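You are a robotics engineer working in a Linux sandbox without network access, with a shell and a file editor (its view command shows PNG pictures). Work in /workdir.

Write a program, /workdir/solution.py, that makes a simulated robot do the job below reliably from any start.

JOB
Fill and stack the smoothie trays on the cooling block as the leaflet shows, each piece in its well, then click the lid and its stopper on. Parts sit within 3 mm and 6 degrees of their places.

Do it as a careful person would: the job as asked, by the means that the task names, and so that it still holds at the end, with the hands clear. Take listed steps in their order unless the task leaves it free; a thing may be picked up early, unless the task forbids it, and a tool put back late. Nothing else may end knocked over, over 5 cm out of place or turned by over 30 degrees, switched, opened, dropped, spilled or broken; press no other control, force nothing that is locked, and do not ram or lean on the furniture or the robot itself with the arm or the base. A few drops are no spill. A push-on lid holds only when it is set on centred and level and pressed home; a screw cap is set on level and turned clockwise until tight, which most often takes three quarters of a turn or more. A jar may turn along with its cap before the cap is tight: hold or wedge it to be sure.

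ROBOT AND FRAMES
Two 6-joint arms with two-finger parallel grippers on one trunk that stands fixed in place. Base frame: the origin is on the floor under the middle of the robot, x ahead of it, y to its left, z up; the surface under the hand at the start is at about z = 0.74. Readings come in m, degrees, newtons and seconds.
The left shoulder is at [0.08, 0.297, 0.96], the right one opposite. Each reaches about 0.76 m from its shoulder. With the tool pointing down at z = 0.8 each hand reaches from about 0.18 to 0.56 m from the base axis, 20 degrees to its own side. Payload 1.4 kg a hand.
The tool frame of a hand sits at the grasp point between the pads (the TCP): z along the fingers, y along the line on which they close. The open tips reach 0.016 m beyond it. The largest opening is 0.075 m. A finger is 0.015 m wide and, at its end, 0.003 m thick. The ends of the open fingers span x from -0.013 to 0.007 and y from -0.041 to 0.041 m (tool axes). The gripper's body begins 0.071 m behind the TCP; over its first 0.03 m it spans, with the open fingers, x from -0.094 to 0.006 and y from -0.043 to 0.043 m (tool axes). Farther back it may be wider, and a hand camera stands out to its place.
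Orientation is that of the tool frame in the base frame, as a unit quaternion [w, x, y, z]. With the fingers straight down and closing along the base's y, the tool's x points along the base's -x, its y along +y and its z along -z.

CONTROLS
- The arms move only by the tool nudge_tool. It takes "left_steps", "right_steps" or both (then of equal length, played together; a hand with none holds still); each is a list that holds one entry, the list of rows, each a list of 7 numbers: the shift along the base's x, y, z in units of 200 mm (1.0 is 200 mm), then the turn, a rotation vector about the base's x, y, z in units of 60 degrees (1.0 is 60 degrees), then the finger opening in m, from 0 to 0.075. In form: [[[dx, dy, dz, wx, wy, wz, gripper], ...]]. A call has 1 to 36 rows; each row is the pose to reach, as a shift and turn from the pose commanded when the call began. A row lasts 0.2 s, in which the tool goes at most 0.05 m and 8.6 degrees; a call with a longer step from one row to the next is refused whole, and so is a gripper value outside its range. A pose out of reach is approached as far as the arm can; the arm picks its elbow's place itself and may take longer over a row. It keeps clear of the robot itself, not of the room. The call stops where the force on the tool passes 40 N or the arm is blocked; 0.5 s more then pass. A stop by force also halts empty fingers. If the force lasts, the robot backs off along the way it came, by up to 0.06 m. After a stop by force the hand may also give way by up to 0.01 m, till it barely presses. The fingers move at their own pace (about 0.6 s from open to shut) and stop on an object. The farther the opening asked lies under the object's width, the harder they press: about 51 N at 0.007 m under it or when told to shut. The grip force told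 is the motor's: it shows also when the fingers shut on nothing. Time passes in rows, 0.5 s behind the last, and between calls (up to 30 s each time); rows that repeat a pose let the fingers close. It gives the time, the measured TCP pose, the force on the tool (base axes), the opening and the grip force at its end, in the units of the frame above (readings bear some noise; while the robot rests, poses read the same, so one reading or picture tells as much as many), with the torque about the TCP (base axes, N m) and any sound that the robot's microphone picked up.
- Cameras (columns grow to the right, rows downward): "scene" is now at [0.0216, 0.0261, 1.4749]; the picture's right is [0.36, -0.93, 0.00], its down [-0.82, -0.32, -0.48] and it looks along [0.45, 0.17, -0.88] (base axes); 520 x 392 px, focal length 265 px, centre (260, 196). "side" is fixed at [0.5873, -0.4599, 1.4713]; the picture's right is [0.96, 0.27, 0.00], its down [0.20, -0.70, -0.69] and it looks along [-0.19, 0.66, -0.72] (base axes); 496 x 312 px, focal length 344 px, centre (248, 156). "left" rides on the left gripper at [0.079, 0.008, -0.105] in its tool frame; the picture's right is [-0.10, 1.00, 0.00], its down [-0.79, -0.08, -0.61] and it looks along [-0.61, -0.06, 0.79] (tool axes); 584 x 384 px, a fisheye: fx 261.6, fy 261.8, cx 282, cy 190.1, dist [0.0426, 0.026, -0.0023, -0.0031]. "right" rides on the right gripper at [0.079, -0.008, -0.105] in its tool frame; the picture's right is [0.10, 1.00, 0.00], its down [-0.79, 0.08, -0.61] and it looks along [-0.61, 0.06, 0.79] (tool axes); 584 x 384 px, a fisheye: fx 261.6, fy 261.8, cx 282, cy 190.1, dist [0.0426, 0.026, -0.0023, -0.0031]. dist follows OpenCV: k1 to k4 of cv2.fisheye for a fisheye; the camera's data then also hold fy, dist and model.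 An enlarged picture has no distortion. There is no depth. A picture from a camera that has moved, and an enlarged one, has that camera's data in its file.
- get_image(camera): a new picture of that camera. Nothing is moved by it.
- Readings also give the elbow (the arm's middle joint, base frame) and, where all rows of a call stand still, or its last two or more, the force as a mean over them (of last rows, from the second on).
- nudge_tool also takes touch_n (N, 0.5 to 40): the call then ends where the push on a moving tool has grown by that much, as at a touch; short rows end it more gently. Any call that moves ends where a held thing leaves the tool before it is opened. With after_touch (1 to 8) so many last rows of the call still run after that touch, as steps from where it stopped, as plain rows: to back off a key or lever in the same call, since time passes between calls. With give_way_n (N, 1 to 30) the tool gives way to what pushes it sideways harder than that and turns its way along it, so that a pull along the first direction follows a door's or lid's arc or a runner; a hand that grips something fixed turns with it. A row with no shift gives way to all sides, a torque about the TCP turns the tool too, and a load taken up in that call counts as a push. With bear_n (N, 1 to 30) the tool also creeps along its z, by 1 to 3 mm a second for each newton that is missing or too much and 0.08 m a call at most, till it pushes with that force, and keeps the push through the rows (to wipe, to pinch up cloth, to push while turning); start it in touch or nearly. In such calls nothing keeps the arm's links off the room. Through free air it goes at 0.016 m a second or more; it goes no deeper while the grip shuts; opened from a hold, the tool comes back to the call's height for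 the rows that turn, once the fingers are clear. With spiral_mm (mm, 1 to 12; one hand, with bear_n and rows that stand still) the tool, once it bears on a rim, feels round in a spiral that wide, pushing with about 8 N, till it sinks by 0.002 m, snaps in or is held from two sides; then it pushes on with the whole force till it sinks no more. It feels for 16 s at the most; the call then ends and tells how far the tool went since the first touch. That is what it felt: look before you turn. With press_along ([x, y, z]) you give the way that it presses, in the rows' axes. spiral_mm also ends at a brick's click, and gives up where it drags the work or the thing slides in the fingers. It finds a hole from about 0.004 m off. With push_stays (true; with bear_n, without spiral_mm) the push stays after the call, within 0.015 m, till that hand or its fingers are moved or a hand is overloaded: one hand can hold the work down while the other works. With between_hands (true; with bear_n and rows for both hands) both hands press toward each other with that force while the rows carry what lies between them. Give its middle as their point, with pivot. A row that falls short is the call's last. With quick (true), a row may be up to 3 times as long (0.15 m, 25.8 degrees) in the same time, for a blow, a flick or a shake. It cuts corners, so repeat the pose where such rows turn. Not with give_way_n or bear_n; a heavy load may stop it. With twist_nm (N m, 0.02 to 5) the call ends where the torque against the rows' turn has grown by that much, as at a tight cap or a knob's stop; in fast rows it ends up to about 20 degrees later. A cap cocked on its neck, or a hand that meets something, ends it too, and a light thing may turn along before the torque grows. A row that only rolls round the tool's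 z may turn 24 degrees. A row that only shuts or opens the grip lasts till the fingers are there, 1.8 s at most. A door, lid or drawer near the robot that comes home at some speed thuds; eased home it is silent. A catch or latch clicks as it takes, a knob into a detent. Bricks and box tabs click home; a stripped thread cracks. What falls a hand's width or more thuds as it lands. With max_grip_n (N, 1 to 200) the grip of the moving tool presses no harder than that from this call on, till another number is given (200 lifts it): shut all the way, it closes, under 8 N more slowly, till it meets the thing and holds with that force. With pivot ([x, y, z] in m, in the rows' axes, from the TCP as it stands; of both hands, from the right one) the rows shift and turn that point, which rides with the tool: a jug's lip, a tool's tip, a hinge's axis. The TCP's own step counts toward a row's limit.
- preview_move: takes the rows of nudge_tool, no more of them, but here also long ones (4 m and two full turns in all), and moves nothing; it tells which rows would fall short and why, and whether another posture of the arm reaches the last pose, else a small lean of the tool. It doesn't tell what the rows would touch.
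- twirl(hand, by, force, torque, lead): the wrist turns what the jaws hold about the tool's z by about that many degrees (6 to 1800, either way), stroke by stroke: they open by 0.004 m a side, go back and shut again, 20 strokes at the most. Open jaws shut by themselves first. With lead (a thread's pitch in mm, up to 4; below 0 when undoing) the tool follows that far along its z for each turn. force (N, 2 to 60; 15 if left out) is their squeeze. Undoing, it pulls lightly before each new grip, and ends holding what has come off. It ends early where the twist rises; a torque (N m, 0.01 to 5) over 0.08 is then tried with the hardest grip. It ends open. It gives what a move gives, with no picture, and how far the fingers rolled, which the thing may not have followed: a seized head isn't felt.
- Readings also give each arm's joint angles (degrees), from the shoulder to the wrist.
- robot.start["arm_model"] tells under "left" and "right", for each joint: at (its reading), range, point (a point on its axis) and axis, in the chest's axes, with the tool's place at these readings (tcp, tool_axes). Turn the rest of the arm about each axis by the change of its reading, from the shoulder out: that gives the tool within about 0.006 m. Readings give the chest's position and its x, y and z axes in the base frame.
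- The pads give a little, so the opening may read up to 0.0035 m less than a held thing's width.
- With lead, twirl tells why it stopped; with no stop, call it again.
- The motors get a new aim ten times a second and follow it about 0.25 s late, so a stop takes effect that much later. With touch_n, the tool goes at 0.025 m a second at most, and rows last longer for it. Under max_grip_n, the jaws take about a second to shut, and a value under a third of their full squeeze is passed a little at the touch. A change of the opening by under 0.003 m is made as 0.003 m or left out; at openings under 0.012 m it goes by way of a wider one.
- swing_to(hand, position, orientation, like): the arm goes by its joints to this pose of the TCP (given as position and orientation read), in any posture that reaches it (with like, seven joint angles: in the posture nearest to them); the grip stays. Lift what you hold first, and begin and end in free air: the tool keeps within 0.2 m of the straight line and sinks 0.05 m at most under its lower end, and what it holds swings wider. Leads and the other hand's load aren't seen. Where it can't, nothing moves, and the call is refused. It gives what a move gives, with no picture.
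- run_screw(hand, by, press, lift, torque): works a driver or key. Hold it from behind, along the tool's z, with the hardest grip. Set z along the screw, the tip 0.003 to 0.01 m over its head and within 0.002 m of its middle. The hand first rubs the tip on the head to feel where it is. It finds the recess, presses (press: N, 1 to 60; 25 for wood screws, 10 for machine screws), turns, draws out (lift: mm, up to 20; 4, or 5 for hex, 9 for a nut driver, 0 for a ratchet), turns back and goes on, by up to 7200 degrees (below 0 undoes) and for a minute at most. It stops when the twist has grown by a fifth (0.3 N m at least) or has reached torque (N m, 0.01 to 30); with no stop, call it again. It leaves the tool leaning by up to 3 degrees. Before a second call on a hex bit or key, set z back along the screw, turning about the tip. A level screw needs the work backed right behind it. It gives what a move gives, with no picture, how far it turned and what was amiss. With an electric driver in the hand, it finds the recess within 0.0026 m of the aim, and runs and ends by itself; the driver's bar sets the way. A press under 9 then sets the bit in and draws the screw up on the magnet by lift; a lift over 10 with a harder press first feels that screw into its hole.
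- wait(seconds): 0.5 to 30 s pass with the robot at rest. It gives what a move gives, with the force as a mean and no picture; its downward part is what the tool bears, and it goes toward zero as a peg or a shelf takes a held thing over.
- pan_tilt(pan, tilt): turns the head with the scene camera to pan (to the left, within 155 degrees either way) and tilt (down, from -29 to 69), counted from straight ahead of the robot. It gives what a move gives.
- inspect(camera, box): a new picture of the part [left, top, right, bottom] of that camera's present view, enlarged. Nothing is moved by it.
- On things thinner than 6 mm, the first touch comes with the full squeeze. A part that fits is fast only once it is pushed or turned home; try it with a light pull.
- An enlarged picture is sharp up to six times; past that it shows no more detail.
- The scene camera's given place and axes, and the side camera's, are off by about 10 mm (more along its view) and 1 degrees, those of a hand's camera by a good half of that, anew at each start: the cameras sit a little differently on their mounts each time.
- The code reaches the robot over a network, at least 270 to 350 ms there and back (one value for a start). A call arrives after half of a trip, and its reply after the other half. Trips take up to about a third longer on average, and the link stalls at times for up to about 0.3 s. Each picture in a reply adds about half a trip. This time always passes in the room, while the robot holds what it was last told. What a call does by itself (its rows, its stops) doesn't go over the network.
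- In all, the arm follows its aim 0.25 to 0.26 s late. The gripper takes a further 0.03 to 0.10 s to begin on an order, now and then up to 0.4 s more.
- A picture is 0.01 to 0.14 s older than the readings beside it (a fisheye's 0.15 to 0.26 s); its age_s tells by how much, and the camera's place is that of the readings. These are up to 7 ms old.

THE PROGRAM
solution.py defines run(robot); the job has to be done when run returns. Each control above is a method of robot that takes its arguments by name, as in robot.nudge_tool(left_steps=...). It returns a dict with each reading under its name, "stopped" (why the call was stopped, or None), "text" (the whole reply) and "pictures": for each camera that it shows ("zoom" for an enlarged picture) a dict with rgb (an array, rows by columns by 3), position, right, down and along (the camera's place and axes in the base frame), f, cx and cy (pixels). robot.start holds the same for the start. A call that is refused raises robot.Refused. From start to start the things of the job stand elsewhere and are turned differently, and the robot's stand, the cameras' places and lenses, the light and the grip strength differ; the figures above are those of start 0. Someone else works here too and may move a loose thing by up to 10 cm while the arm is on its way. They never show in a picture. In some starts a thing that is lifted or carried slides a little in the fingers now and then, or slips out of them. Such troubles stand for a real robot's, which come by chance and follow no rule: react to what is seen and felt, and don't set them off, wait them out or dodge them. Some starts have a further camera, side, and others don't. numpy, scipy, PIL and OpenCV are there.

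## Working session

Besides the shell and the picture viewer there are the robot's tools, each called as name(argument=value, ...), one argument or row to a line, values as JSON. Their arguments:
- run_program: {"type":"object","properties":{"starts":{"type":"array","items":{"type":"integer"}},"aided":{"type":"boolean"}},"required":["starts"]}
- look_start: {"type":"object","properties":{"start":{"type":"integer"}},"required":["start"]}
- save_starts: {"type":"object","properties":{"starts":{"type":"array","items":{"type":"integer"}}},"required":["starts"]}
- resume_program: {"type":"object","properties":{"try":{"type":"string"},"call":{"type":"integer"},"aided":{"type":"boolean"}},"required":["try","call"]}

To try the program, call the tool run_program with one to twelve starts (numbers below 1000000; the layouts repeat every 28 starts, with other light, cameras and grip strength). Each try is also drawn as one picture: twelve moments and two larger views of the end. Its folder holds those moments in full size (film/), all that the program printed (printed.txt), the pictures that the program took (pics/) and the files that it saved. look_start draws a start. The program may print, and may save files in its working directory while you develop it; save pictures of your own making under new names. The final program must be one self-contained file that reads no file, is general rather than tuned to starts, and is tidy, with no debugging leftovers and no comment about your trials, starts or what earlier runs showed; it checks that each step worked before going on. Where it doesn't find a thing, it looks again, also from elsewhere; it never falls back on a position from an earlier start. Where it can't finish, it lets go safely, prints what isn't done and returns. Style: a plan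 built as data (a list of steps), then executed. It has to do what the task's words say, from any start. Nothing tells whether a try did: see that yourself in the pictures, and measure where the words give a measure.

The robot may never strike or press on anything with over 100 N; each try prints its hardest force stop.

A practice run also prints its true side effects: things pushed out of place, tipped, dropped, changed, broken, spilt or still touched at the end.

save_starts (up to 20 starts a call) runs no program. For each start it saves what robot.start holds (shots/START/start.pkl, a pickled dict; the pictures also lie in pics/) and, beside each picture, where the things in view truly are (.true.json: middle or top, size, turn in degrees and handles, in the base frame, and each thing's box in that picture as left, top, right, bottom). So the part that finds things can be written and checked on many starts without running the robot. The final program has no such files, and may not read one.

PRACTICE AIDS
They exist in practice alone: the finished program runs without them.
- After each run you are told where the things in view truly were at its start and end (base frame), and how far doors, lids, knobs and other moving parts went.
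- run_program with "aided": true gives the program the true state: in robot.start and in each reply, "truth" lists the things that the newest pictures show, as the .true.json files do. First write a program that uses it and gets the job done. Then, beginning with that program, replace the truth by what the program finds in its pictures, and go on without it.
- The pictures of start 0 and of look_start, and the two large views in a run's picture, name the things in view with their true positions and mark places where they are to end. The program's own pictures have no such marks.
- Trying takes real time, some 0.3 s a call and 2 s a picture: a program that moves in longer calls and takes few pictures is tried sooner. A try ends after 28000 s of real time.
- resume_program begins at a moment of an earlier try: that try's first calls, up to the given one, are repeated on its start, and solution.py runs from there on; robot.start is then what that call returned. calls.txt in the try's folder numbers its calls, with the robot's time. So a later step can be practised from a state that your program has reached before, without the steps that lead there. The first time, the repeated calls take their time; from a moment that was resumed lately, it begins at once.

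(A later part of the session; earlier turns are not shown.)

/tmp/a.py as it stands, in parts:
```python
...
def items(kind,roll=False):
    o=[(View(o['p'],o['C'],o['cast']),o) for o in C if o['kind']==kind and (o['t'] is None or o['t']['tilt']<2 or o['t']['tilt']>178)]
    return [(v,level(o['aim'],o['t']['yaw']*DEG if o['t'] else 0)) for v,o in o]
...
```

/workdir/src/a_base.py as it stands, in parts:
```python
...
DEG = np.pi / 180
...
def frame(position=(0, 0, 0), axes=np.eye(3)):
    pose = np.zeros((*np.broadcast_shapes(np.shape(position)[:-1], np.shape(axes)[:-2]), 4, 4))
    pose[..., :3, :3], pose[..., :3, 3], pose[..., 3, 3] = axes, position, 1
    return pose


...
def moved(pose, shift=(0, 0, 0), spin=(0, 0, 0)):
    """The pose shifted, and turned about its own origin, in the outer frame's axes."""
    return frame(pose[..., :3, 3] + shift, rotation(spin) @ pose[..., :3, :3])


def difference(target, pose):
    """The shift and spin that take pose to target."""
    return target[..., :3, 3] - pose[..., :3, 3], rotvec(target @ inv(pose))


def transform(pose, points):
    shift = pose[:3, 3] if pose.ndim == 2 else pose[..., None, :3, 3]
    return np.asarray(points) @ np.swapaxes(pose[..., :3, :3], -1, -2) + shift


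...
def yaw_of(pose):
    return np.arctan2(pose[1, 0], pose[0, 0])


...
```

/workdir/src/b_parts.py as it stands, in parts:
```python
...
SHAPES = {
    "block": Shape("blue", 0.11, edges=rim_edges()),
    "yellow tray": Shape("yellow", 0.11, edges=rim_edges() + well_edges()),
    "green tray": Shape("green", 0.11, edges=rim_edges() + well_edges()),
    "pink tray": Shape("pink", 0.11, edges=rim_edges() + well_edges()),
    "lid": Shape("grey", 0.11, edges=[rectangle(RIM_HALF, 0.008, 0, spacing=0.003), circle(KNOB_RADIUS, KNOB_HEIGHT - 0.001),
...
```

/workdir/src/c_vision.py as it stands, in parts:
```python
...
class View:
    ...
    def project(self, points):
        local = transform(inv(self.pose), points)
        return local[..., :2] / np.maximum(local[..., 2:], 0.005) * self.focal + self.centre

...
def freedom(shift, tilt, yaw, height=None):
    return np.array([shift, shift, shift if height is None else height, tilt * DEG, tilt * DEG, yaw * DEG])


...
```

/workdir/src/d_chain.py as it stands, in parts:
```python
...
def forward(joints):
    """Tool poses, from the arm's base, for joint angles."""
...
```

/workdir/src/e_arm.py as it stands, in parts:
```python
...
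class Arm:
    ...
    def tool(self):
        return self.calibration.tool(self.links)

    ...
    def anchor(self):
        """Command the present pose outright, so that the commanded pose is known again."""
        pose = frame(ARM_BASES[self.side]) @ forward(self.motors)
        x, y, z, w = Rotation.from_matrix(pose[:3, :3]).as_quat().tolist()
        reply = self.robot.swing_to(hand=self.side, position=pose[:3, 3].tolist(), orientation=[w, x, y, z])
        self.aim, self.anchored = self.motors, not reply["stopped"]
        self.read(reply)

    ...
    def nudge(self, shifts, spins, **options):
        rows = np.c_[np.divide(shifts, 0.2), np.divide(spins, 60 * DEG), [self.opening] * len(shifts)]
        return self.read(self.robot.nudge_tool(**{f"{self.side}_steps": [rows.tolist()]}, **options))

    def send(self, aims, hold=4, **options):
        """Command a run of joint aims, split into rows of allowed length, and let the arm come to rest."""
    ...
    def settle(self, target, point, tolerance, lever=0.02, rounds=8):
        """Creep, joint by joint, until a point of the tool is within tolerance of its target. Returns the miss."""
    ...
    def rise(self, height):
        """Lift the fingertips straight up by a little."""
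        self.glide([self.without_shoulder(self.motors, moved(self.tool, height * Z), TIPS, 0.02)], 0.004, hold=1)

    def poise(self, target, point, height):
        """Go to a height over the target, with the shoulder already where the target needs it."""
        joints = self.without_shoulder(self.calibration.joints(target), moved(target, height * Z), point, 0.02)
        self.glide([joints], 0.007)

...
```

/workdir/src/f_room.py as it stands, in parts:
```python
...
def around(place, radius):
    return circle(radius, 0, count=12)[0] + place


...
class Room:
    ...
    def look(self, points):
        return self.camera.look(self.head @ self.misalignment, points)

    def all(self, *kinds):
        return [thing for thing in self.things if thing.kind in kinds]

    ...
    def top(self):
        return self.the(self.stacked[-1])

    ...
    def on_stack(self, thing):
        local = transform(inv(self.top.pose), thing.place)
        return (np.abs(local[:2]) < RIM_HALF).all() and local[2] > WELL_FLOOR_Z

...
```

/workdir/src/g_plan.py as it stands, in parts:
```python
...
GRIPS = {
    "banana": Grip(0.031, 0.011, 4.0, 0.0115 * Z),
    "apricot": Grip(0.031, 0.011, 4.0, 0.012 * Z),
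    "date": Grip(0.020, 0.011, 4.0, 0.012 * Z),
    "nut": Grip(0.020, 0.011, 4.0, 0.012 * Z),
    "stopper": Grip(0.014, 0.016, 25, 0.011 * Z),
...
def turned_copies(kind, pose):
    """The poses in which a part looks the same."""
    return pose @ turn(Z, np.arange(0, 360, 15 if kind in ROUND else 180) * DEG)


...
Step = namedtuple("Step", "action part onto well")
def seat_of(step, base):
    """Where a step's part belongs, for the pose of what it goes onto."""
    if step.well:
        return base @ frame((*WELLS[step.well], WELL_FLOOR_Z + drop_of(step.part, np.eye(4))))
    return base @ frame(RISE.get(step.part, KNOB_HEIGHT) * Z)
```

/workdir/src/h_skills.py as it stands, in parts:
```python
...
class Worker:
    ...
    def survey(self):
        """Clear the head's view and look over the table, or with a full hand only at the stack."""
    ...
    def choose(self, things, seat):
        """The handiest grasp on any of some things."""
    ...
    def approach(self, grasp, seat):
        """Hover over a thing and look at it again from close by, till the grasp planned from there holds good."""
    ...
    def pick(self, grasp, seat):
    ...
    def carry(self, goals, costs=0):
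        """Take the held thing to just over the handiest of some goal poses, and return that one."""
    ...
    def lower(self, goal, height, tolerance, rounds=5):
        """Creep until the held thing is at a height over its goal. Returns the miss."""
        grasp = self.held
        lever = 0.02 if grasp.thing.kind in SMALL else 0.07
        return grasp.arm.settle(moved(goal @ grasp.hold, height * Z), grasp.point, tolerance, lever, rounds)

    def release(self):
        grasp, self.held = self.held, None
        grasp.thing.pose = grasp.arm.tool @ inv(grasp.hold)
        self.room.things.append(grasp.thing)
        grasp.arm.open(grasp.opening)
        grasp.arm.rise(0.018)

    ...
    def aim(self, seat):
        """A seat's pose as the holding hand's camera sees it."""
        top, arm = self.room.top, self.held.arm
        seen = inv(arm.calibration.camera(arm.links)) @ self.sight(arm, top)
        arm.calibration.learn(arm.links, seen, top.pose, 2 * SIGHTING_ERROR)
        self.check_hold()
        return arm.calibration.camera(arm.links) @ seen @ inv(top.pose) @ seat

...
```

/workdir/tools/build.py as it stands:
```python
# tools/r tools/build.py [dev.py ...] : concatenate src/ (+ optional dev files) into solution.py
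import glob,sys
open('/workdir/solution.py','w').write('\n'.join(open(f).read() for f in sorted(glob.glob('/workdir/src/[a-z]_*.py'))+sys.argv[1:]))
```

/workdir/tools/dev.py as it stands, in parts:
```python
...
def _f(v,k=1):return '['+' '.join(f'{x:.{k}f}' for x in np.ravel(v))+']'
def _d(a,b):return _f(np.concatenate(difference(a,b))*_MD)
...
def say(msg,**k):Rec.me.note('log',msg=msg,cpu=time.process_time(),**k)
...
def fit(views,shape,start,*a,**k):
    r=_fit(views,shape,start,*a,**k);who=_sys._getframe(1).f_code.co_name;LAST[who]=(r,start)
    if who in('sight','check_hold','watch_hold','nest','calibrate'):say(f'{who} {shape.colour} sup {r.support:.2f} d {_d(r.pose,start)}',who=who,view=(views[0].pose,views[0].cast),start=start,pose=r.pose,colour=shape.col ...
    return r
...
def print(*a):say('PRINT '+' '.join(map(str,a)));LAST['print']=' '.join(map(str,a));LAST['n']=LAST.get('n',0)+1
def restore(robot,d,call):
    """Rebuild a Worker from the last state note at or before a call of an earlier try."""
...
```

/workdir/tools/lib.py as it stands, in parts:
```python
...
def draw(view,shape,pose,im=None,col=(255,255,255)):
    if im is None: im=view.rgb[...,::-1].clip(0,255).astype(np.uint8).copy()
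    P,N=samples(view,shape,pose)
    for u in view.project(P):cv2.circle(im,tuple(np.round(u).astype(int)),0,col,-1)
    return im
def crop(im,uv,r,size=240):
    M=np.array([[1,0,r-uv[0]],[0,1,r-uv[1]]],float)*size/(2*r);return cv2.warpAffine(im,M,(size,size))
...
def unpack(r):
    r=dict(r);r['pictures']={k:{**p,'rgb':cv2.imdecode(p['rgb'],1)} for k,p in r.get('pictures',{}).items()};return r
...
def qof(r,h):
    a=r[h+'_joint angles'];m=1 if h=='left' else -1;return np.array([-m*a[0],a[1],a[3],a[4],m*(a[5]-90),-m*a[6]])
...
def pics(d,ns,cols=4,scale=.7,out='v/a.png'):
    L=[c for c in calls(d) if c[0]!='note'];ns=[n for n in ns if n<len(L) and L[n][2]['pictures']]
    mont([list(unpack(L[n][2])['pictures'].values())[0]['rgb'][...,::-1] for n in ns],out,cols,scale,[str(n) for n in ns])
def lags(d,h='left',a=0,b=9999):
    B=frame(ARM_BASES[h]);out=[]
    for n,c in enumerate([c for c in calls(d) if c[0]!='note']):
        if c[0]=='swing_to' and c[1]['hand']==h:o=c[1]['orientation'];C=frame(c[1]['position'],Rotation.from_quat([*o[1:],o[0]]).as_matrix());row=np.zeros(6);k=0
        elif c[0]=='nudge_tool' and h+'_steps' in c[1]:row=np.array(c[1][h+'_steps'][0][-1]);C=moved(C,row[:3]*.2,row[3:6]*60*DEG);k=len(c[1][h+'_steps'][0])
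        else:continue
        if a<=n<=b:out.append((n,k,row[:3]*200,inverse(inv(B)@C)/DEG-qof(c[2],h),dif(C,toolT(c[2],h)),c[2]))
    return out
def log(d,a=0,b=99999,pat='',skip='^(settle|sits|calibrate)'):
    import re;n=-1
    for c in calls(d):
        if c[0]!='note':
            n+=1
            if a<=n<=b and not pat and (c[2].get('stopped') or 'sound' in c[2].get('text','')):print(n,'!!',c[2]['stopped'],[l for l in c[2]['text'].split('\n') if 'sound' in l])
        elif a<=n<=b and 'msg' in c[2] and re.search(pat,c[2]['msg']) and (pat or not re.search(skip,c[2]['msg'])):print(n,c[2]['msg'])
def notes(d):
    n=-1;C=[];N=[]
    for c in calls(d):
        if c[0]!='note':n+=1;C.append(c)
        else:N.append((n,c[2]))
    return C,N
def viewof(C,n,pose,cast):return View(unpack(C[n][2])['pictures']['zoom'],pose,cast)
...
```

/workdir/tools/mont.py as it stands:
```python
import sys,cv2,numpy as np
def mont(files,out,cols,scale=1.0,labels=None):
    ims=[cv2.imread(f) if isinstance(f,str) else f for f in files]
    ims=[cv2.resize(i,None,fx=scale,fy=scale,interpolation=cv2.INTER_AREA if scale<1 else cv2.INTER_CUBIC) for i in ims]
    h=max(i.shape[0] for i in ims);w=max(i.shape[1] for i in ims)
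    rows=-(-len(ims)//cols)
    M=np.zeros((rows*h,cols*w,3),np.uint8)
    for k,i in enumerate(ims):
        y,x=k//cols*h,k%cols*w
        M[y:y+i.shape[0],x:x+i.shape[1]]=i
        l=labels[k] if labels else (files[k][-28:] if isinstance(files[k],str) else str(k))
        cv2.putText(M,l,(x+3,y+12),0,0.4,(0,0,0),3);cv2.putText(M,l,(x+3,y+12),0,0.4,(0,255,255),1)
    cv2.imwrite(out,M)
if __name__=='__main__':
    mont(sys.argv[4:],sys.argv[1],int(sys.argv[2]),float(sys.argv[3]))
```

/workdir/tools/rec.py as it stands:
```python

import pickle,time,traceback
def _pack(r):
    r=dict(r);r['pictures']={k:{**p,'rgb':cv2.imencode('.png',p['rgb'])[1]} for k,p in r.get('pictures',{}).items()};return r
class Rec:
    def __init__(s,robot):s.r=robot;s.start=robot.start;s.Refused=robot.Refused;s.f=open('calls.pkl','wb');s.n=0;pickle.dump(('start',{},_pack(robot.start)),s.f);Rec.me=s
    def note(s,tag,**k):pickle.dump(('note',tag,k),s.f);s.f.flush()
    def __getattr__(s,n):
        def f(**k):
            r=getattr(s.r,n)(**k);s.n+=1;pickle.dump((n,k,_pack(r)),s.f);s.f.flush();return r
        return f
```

```bash
cd /workdir && cat > tools/x3.py <<'E'
def experiment(robot):
    w,note=restore(robot,'016_start12',139);a=w.arms[0]
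    def still(op,n,**k):a.opening=op;a.nudge(np.zeros((n,3)),np.zeros((n,3)),**k);return f'{op*1e3:.1f}:{a.gap*1e3:.1f}/{a.grip_force}'
    a.anchor();out=[]
    for c in[29.4,29.4,29,29,28.7,28.7,28.7,28.7,29.4,28.4,28.4,29.4,28.1,28.1,29.4]:
        still(.042,3,max_grip_n=200);out.append(still(c/1e3,5))
    say('banana '+' '.join(out))
    still(.045,3);a.rise(.03);w.survey();seat=seat_of(Step('fill','date','yellow tray','middle'),w.room.top.pose)
    for kind,c0 in[('date',18.8),('apricot',29.4)]:
        g=w.approach(w.choose([t for t in w.room.all(kind) if not w.room.on_stack(t)],seat),seat);a=g.arm;pt=GRIPS[kind].point
        a.poise(g.pose,pt,.019);a.settle(moved(g.pose,.017*Z),pt,.0025,rounds=3);a.settle(g.pose,pt,.001,rounds=5);out=[]
        for d in[0,0,1,0,2,0,3,0,5,0]:
            still(g.opening,3,max_grip_n=200);out.append(still((c0-d)/1e3,8))
        say(kind+' '+' '.join(out));still(g.opening,3);a.rise(.03);w.survey()
E
tools/r tools/build.py tools/rec.py tools/dev.py tools/x3.py
```

```text
(no output)
```

resume_program(
  try="016_start12",
  call=139,
  aided=true,
)

```text
start 12: the program ran to its end; ended at 505 s after 110 calls; force stops 0; side effects: pack green banana broken; pack pink date broken; picture: runs/020_start12/film.png
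truly, at the start (base frame, m): cooling block middle [0.331, 0.264, 0.755], turned 177.0 degrees; yellow freezer tray middle [0.464, 0.644, 0.768], turned -92.0 degrees; banana round middle [0.332, -0.037, 0.76], turned 10.0 degrees; banana round middle [0.272, -0.092, 0.76], turned 165.0 degrees; banana round middle [0.332, 0.078, 0.76], turned 11.0 degrees; large date middle [0.384, 0.02, 0.758], turned -8.0 degrees; large date middle [0.39, 0.086, 0.758], turned 129.0 degrees; green freezer tray middle [0.403, 0.443, 0.768], turned -9.0 degrees; banana round middle [0.332, 0.132, 0.76], turned 11.0 degrees; dried apricot middle [0.277, 0.019, 0.758], turned -10.0 degrees; banana round middle [0.221, -0.005, 0.755], turned 133.0 degrees; brazil nut middle [0.569, -0.129, 0.749], turned 56.0 degrees; brazil nut middle [0.386, -0.038, 0.758], turned 1.0 degrees; pink freezer tray middle [0.304, 0.648, 0.768], turned -92.0 degrees; dried apricot middle [0.274, 0.076, 0.758], turned -18.0 degrees; banana round middle [0.276, -0.034, 0.76], turned -11.0 degrees
truly, at the end (base frame, m): cooling block middle [0.331, 0.264, 0.755], turned 177.0 degrees; yellow freezer tray middle [0.33, 0.264, 0.783], turned 176.0 degrees; banana round middle [0.332, -0.037, 0.76], turned 10.0 degrees; banana round middle [0.272, -0.092, 0.76], turned 165.0 degrees; banana round middle [0.332, 0.078, 0.76], turned 11.0 degrees; large date middle [0.277, 0.238, 0.78], turned -4.0 degrees; large date middle [0.382, 0.289, 0.78], turned 176.0 degrees; green freezer tray middle [0.343, 0.475, 0.768], turned -9.0 degrees; banana round middle [0.333, 0.133, 0.76], turned 10.0 degrees; dried apricot middle [0.277, 0.019, 0.758], turned -10.0 degrees; banana round middle [0.221, -0.005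, 0.755], turned 133.0 degrees; brazil nut middle [0.569, -0.129, 0.749], turned 56.0 degrees; brazil nut middle [0.386, -0.038, 0.758], turned 1.0 degrees; pink freezer tray middle [0.304, 0.648, 0.768], turned -92.0 degrees; dried apricot middle [0.274, 0.076, 0.758], turned -18.0 degrees; banana round middle [0.276, -0.034, 0.76], turned -11.0 degrees
cpu 2 prints None
```

```bash
cd /workdir && tools/r <<'E'
from lib import *
log('020_start12',pat='^(banana|date|apricot|PRINT)')
log('016_start8',690,790)
E
```

```text
33 banana 29.4:28.3/6.1 29.4:29.6/1.9 29.0:29.3/2.7 29.0:29.3/2.2 28.7:28.2/0.1 28.7:28.2/0.1 28.7:28.2/0.1 28.7:28.2/0.0 29.4:29.3/0.1 28.4:28.2/0.1 28.4:28.2/0.0 29.4:29.3/0.0 28.1:28.2/0.0 28.1:28.2/0.1 29.4:29.3/0.1
70 date 18.8:24.1/32.7 18.8:23.9/33.2 17.8:23.7/34.2 18.8:23.7/34.3 16.8:22.4/32.7 18.8:22.6/24.9 15.8:21.6/34.2 18.8:22.1/20.2 13.8:19.6/33.3 18.8:20.5/11.8
103 apricot 29.4:29.1/11.7 29.4:29.8/4.4 28.4:29.4/7.6 29.4:29.9/3.3 27.4:29.1/12.5 29.4:29.8/3.8 26.4:28.9/17.2 29.4:29.6/4.6 24.4:28.6/28.6 29.4:29.1/11.9
691 shut gap 39.1 force 7.9
693 PRINT apricot in the pink tray (round 2): the fingers did not close on the apricot
698 survey b/y/g/p ban1 apr2 dat2 pin1 lid1 sto1
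698 === lid on the pink tray
698 choose left lid at [496.8 55.1 756.8] yaw 90 tilt 0.2 cost 0.5 w 0.038 lean 8 direct True
700 sight grey sup 0.95 d [1.3 3.4 1.2 0.1 -0.0 0.4]
700 approach left lid at [498.1 58.5 758.1] yaw 90 tilt 0.2 cost 0.6 w 0.038 lean 8 direct True
706 shut gap 37.0 force 42.7
708 check_hold grey sup 0.74 d [1.4 -0.1 0.2 0.3 -0.1 0.3]
709 carried to [430.5 278.9 866.5] yaw 100 tilt 0.1 lean 7
710 check_hold grey sup 0.71 d [0.1 -0.0 -0.0 -0.0 0.0 -0.0]
711 watch_hold grey sup 0.62 d [-0.8 -0.8 2.2 -0.2 -0.5 -0.2]
711 nest pink sup 0.73 d [-0.1 -0.2 0.1 0.0 0.0 -0.0]
713 lowered h 10.0 miss 1.6 off [1.0 -0.9 8.5 -0.0 0.3 -0.1]
714 watch_hold grey sup 0.67 d [-0.4 0.7 -1.2 0.1 -0.1 -0.0]
715 lowered h 6.5 miss 0.4 off [0.1 -0.2 6.9 0.0 0.3 -0.2]
718 lowered h 0.0 miss 3.9 off [3.5 -0.3 2.3 -0.0 -0.8 -0.1]
719 watch_hold grey sup 0.77 d [2.0 0.5 -0.3 0.2 -1.1 0.0]
721 lowered h 10.0 miss 0.9 off [0.6 0.2 10.0 0.2 -0.4 -0.2]
722 watch_hold grey sup 0.68 d [-2.0 -0.8 1.0 0.0 -0.2 -0.1]
725 lowered h 6.5 miss 0.6 off [-0.1 0.5 6.6 0.1 -1.2 0.0]
728 lowered h 0.0 miss 3.1 off [2.1 0.4 2.7 0.1 -2.0 0.0]
729 watch_hold grey sup 0.74 d [2.0 0.3 -0.7 0.2 -0.0 -0.1]
730 lowered h 10.0 miss 1.8 off [-1.7 0.8 9.7 0.3 -0.3 -0.1]
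731 watch_hold grey sup 0.69 d [-1.9 -0.8 0.4 -0.3 0.4 -0.2]
737 lowered h 6.5 miss 0.9 off [0.6 0.3 6.7 0.0 -1.0 -0.2]
740 lowered h 0.0 miss 3.8 off [3.1 0.2 2.3 0.0 -1.8 -0.2]
741 watch_hold grey sup 0.75 d [2.3 1.0 -0.6 0.4 -0.4 0.1]
742 lowered h 10.0 miss 1.3 off [-1.1 -0.7 10.7 -0.2 -0.3 -0.2]
743 watch_hold grey sup 0.68 d [-1.9 -0.5 1.3 -0.2 0.3 -0.0]
745 lowered h 6.5 miss 0.5 off [-0.5 0.1 7.0 0.0 -0.7 -0.2]
748 lowered h 0.0 miss 1.3 off [0.4 0.1 1.8 0.0 -1.2 -0.2]
749 watch_hold grey sup 0.68 d [1.7 0.5 -1.0 0.2 0.6 -0.0]
756 survey b/y/g/p/l lid1 sto1
756 === stopper on the lid
756 choose left stopper at [483.6 -89.3 758.5] yaw 167 tilt 0.0 cost 1.8 w 0.014 lean 22 direct True
760 resting stopper sup 0.92 [486.0 -88.3 759.6] yaw 168 tilt 0.0 floors [0.750]
760 approach left stopper at [486.0 -88.3 759.6] yaw 168 tilt 0.0 cost 1.9 w 0.014 lean 23 direct True
764 shut gap 12.7 force 25.0
766 check_hold blue sup 0.93 d [1.1 0.1 0.1 -0.1 -0.9 -0.6]
767 carried to [432.5 279.2 881.4] yaw -155 tilt 0.1 lean 22
768 sight grey sup 0.78 d [-0.5 0.2 0.1 0.0 0.0 0.1]
769 check_hold blue sup 0.84 d [0.0 -0.0 0.0 0.0 0.4 0.2]
772 lowered h 7.0 miss 1.8 off [1.7 0.6 7.7 0.0 0.1 0.1]
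773 sight grey sup 0.69 d [-0.8 0.1 0.4 0.2 -0.0 0.2]
774 check_hold blue sup 0.81 d [-0.1 -0.0 0.0 0.1 -0.6 -0.2]
779 lowered h 2.5 miss 4.8 off [4.0 0.4 6.7 0.1 -1.6 -0.0]
786 survey b/y/g/p/l lid1 sto2 hol1
786 PRINT All steps are done.
```

```bash
cd /workdir
tools/r <<'E'
from lib import *
def jac(q):
    P=forward(q+1e-5*np.eye(7,6,-1));return np.hstack(difference(P[1:],P[0])).T/1e-5
for d in['016_start8','016_start3','016_start0','016_start12']:
    A=[];B=[]
    for n,k,row,lag,dd,r in lags(d):
        if 'left_mean force' not in r or r['stopped']:continue
        q=qof(r,'left')*DEG;t=jac(q).T@np.r_[r['left_mean force'],r['left_torque']]
        if np.abs(lag).max()<5:A.append(lag*DEG);B.append(-t)
    A=np.array(A);B=np.array(B);out=[]
    for j in range(6):
        p=np.polyfit(A[:,j],B[:,j],1);out.append(f'{p[0]:.1f} ({p[1]:.2f},r{np.corrcoef(A[:,j],B[:,j])[0,1]:.2f})')
    print(d,len(A),*out)
E
```

```text
016_start8 404 25.5 (0.01,r0.64) -11.6 (0.17,r-0.19) 55.6 (-0.22,r0.87) -12.9 (-0.03,r-0.23) 3.7 (0.00,r0.41) 1.6 (-0.00,r0.12)
016_start3 497 22.0 (0.05,r0.51) -7.3 (0.12,r-0.11) 58.0 (0.04,r0.89) -11.5 (-0.14,r-0.24) 2.6 (0.02,r0.40) 5.2 (-0.00,r0.43)
016_start0 588 18.9 (-0.02,r0.58) -6.1 (0.26,r-0.07) 56.9 (0.09,r0.82) -20.4 (-0.09,r-0.43) 2.8 (0.00,r0.35) 2.6 (-0.01,r0.17)
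016_start12 166 19.6 (0.00,r0.70) -9.8 (-0.07,r-0.24) 56.4 (0.11,r0.87) -18.3 (-0.08,r-0.34) 2.1 (0.01,r0.23) 4.2 (-0.01,r0.40)
```

```bash
cd /workdir && tools/r <<'E'
from lib import *
pics('016_start8',[700,711,714,749,756,768,773,786],cols=3,scale=.9)
E
```

```text
(no output)
```

View /workdir/v/a.png

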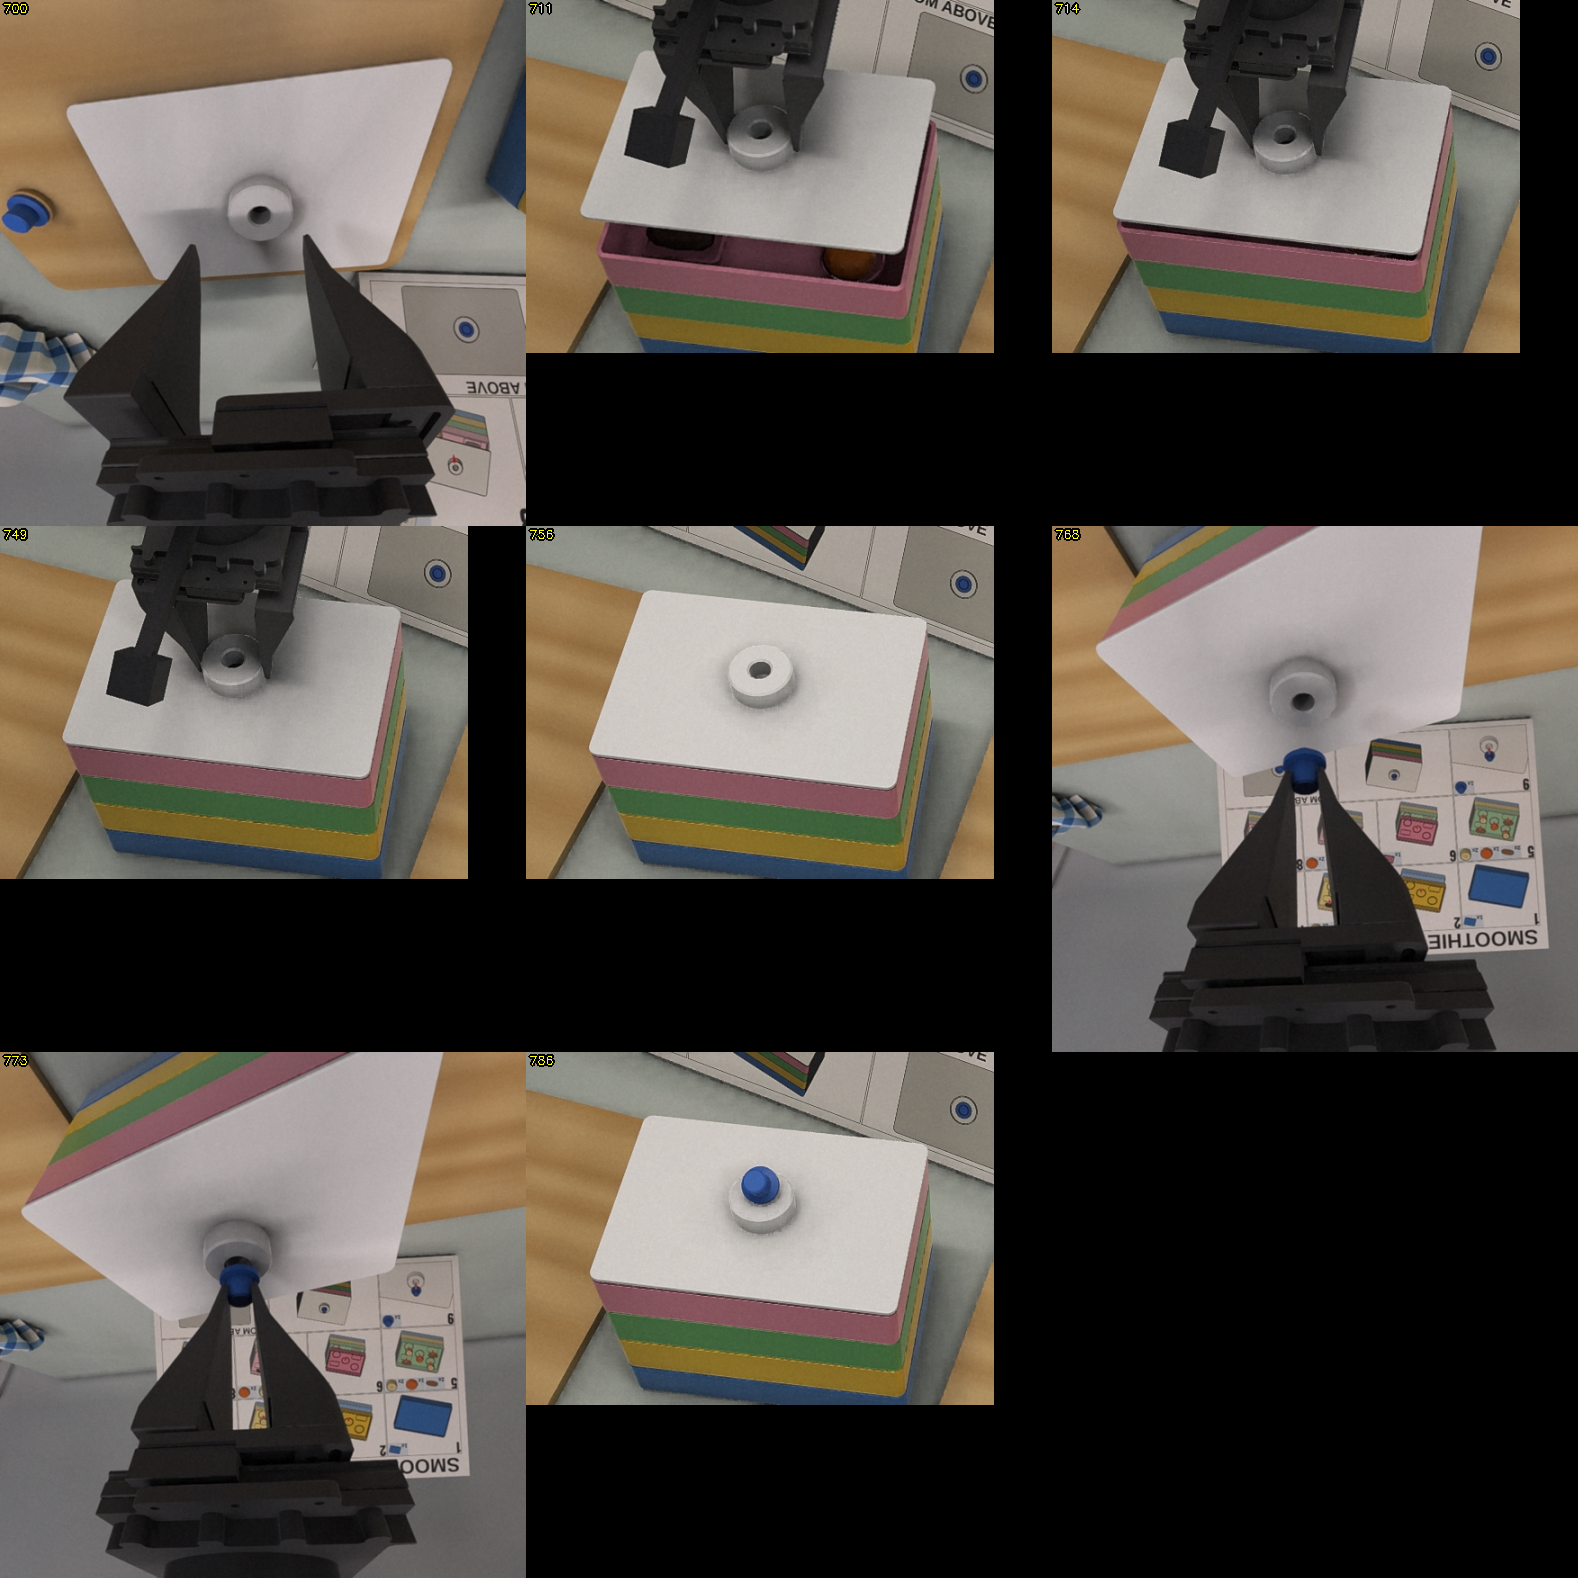

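```bash
cd /workdir && cat > tools/x3.py <<'E'
def experiment(robot):
    w,note=restore(robot,'016_start8',748);g=w.held;a=g.arm
    K=np.array([80,80,80,10,10,10.])
    def press(point,forces,kind):
        q=a.motors.copy();P=forward(q+1e-5*np.eye(7,6,-1))@frame(point);lever=(P[0,2,3]-P[1:,2,3])/1e-5;T0=a.tool@frame(point)
        for F in forces:
            r=a.send(np.linspace(a.aim,q+a.DROOP+F*lever/K,6)[1:])
            extra={k:v for k,v in r.items() if not k.startswith(('left','right','chest','head','time','text','truth','pictures'))}
            v=w.room.look(around(w.room.top.place,.115));f=fit([v],SHAPES[kind],a.tool@inv(w.held.hold),freedom(.003,1,1.5,.002),.008)
            say(f'X F {F} read {_f(r[a.side+"_mean force"])} {_f(r[a.side+"_torque"],2)} dq {_f((a.motors-q)/DEG)} dT {_d(a.tool@frame(point),T0)} seen {_d(f.pose,w.room.top.pose)} {f.support:.2f} {extra}')
    press(g.point,[0,4,8,12,16,20,24,28,32,16,0],'lid')
    w.release();w.survey();step=Step('plug','stopper','lid',None);seat=seat_of(step,w.room.top.pose)
    w.pick(w.choose(w.room.all('stopper'),seat),seat);seat=w.carry(turned_copies('stopper',seat));g=w.held;a=g.arm
    goal=w.aim(seat);a.poise(goal@g.hold,g.point,.018);w.lower(goal,.014,.002,rounds=3);goal=w.aim(seat);w.lower(goal,.0105,.0006,rounds=6);w.lower(goal,.0075,.001,rounds=1)
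    press(g.point,[0,4,8,12,16,20,24,28,32,16,0],'stopper')
    w.release();w.survey()
E
tools/r tools/build.py tools/rec.py tools/dev.py tools/x3.py
```

```text
(no output)
```

resume_program(
  try="016_start8",
  call=748,
  aided=true,
)

```text
start 8: the program ran to its end; ended at 1683 s after 43 calls; force stops 0; side effects: pack plug is still touched; picture: runs/021_start8/film.png
truly, at the start (base frame, m): cooling block middle [0.426, 0.282, 0.755], turned 100.0 degrees; yellow freezer tray middle [0.475, 0.67, 0.768], turned -90.0 degrees; banana round middle [0.332, -0.037, 0.76], turned 10.0 degrees; banana round middle [0.329, 0.021, 0.76], turned 13.0 degrees; banana round middle [0.332, 0.078, 0.76], turned 11.0 degrees; large date middle [0.384, 0.02, 0.758], turned -8.0 degrees; large date middle [0.385, 0.077, 0.758], turned 0.0 degrees; green freezer tray middle [0.332, 0.494, 0.768], turned 0.0 degrees; banana round middle [0.332, 0.132, 0.76], turned 11.0 degrees; dried apricot middle [0.277, 0.019, 0.758], turned -10.0 degrees; banana round middle [0.438, -0.083, 0.76], turned 79.0 degrees; brazil nut middle [0.385, -0.09, 0.758], turned -1.0 degrees; brazil nut middle [0.386, -0.038, 0.758], turned 1.0 degrees; pink freezer tray middle [0.297, 0.706, 0.768], turned -72.0 degrees; dried apricot middle [0.225, 0.063, 0.753], turned 84.0 degrees; banana round middle [0.214, -0.037, 0.755], turned 39.0 degrees
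truly, at the end (base frame, m): cooling block middle [0.426, 0.282, 0.755], turned 100.0 degrees; yellow freezer tray middle [0.426, 0.283, 0.783], turned 100.0 degrees; banana round middle [0.443, 0.339, 0.813], turned 72.0 degrees; banana round middle [0.408, 0.227, 0.782], turned 42.0 degrees; banana round middle [0.443, 0.338, 0.782], turned 156.0 degrees; large date middle [0.464, 0.241, 0.842], turned -77.0 degrees; large date middle [0.388, 0.328, 0.78], turned -78.0 degrees; green freezer tray middle [0.427, 0.284, 0.814], turned -80.0 degrees; banana round middle [0.427, 0.281, 0.782], turned 22.0 degrees; dried apricot middle [0.448, 0.341, 0.842], turned 46.0 degrees; banana round middle [0.407, 0.228, 0.813], turned -123.0 degrees; brazil nut middle [0.389, 0.326, 0.811], turned -80.0 degrees; brazil nut middle [0.463, 0.239, 0.811], turned -79.0 degrees; pink freezer tray middle [0.427, 0.284, 0.845], turned 100.0 degrees; dried apricot middle [0.411, 0.231, 0.842], turned 133.0 degrees; banana round middle [0.43, 0.285, 0.844], turned 96.0 degrees
cpu 3 prints 1 Traceback (most recent call last):
  File "solution.py", line 1765, in
```

```bash
cd /workdir && tools/r <<'E'
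from lib import *
log('021_start8')
E
```

```text
4 X F 0 read [-1.1 0.3 0.4] [0.04 0.01 -0.02] dq [0.0 -0.1 0.0 0.1 0.0 0.0] dT [-0.3 0.0 0.6 -0.0 -0.0 0.0] seen [1.9 0.5 4.1 -0.8 0.2 179.7] 0.68 {'stopped': None}
6 X F 4 read [-0.4 -0.1 2.2] [0.00 -0.01 0.00] dq [0.1 0.0 0.0 0.0 0.1 0.0] dT [0.2 0.0 0.6 -0.0 -0.1 0.0] seen [1.9 0.5 4.1 -0.6 0.2 179.8] 0.69 {'stopped': None}
8 X F 8 read [0.5 -0.0 6.8] [0.01 0.03 0.00] dq [0.1 0.0 0.0 0.0 0.1 0.0] dT [0.2 0.0 0.6 -0.0 -0.1 0.0] seen [2.0 0.5 4.0 -0.6 0.2 179.8] 0.70 {'stopped': None}
10 X F 12 read [-1.9 0.1 9.4] [-0.01 0.02 -0.03] dq [0.0 0.1 0.0 0.0 0.2 0.0] dT [0.1 0.3 0.5 0.1 -0.1 0.0] seen [2.1 0.5 3.9 -0.7 0.1 179.7] 0.69 {'stopped': None}
12 X F 16 read [0.3 -0.0 13.8] [-0.05 0.07 -0.02] dq [0.0 0.2 0.0 -0.1 0.2 0.0] dT [0.4 0.3 -0.2 0.1 -0.1 0.0] seen [2.3 0.5 3.6 -0.8 0.1 179.7] 0.70 {'stopped': None}
14 X F 20 read [0.9 0.2 18.4] [-0.07 0.06 -0.02] dq [0.1 0.2 0.1 -0.2 0.3 0.0] dT [0.3 0.6 -0.6 0.2 -0.1 0.0] seen [2.3 0.5 3.6 -0.7 0.1 179.7] 0.69 {'stopped': None}
16 X F 24 read [-0.5 -0.5 21.4] [-0.01 0.02 0.03] dq [0.1 0.3 0.3 -0.4 0.3 0.1] dT [-0.1 0.7 -2.0 0.2 0.0 -0.1] seen [2.7 0.5 2.5 -0.3 0.3 179.8] 0.76 {'stopped': None, 'heard': 'snap'}
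18 X F 28 read [-1.8 0.2 25.4] [-0.13 -0.08 0.01] dq [0.0 0.4 0.2 -0.4 0.4 0.0] dT [0.3 1.0 -2.3 0.3 0.0 -0.1] seen [2.8 0.6 2.3 -0.2 0.2 179.9] 0.76 {'stopped': None}
20 X F 32 read [-1.5 0.1 27.5] [-0.12 -0.08 0.07] dq [0.0 1.0 0.5 -0.4 0.4 0.0] dT [-2.4 1.0 -7.1 0.3 0.9 -0.1] seen [3.1 0.7 1.9 -0.2 0.1 179.9] 0.77 {'stopped': None}
22 X F 16 read [-1.8 -0.1 15.1] [-0.06 -0.16 0.00] dq [0.0 0.3 0.1 -0.3 0.3 0.0] dT [0.3 1.0 -2.3 0.3 0.1 -0.1] seen [2.8 0.5 2.5 -0.1 0.2 179.9] 0.75 {'stopped': None}
24 X F 0 read [-2.0 -0.2 -0.6] [-0.04 -0.12 0.01] dq [-0.1 0.1 0.0 -0.2 0.1 0.0] dT [0.7 0.6 -0.7 0.2 -0.1 -0.1] seen [2.5 0.3 2.9 -0.0 0.3 179.8] 0.77 {'stopped': None}
31 survey b/y/g/p pin1 lid1 sto2
31 choose left stopper at [483.6 -89.3 758.5] yaw 167 tilt 0.0 cost 23.2 w 0.014 lean 38 direct True
34 resting stopper sup 0.86 [487.7 -89.1 759.5] yaw 168 tilt 0.0 floors [0.750]
34 approach left stopper at [487.7 -89.1 759.5] yaw 168 tilt 0.0 cost 23.4 w 0.014 lean 38 direct True
39 shut gap 12.7 force 24.6
41 check_hold blue sup 0.95 d [-0.0 0.2 0.3 0.2 -1.0 0.3]
42 carried to [432.1 276.5 877.8] yaw -20 tilt 0.2 lean 39
43 sight pink sup 0.04 d [0.5 2.9 1.1 -0.2 0.0 0.1]
43 PRINT Traceback (most recent call last):
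  File "solution.py", line 1765, in run
    try:(globals().get('experiment') or _run)(robot)
        ~~~~~~~~~~~~~~~~~~~~~~~~~~~~~~~~~~~~~^^^^^^^
  File "solution.py", line 1782, in experiment
    goal=w.aim(seat);a.poise(goal@g.hold,g.point,.018);w.lower(goal,.014,.002,rounds=3);goal=w.aim(seat);w.lower(goal,.0105,.0006,rounds=6);w.lower(goal,.0075,.001,rounds=1)
  File "solution.py", line 1562, in aim
    seen = inv(arm.calibration.camera(arm.links)) @ self.sight(arm, top)
                                                    ~~~~~~~~~~^^^^^^^^^^
  File "solution.py", line 1446, in sight
    raise Setback(f"the {thing.kind} does not look as it did")
<run_path>.Setback: the pink tray does not look as it did
```

```bash
cd /workdir && tools/r <<'E'
from lib import *
for d,ns in(('016_start8',(698,756,786)),('021_start8',(31,)),('016_start3',None)):
    C,N=notes(d)
    S=[(n,k) for n,k in N if k.get('who')=='survey']
    for n,k in S[-3:]:
        for t in k['state']['things']:
            if t[0] in('lid','pink tray'):print(d,n,t[0],t[1][:3,3]*1e3,round(yaw_of(t[1])/DEG,1),t[1][:2,2]/DEG,round(t[2],2),[t['centre'] for t in C[n][2].get('truth',[]) if 'pink' in t['name']])
C,N=notes('021_start8');C0,N0=notes('016_start8')
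ims=[]
for c,n,NN in((C0,698,N0),(C0,756,N0),(C,31,N)):
    st=[k for m,k in NN if m==n and 'state' in k][0]['state'];v=viewof(c,n,st['room']['head']@st['room']['misalignment'],st['cast'])
    P=[t[1] for t in [k for m,k in N0 if m==698 and 'state' in k][0]['state']['things'] if t[0]=='pink tray'][0]
    im=unpack(c[n][2])['pictures']['zoom']['rgb'][...,::-1].copy();draw(v,SHAPES['block'],P,im,(0,255,0))
    for sx,sy in((1,1),(1,-1),(-1,1),(-1,-1)):ims.append(crop(im,v.project(transform(P,[sx*.085,sy*.058,0])),30,240))
mont(ims,'v/a.png',4,1,['']*12)
E
```

```text
016_start8 698 lid [496.77  55.14 756.85] 90.1 [-0.19  0.03] 0.94 [[0.425, 0.284, 0.845]]
016_start8 698 pink tray [430.49 278.92 863.5 ] -80.0 [0.03 0.1 ] 0.74 [[0.425, 0.284, 0.845]]
016_start8 756 lid [432.5  279.17 867.4 ] 99.9 [-0.06  0.12] 0.94 [[0.427, 0.284, 0.845]]
016_start8 786 lid [433.06 278.83 867.44] 99.8 [-0.06  0.13] 0.94 [[0.427, 0.284, 0.845]]
021_start8 31 lid [431.6  279.58 867.61] 99.7 [-1.28 -0.06] 1.0 [[0.427, 0.284, 0.845]]
021_start8 31 pink tray [432.11 276.52 863.79] -80.1 [ 0.17 -0.11] 0.74 [[0.427, 0.284, 0.845]]
016_start3 900 pink tray [452.71 165.95 862.46] -3.8 [-0.07 -0.05] 0.72 [[0.447, 0.179, 0.845]]
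016_start3 926 lid [455.63 166.31 866.68] 176.1 [-0.11 -0.  ] 0.92 [[0.45, 0.179, 0.845]]
016_start3 959 lid [455.6  166.3  866.68] 176.2 [-0.1   0.03] 0.92 [[0.45, 0.179, 0.845]]
```

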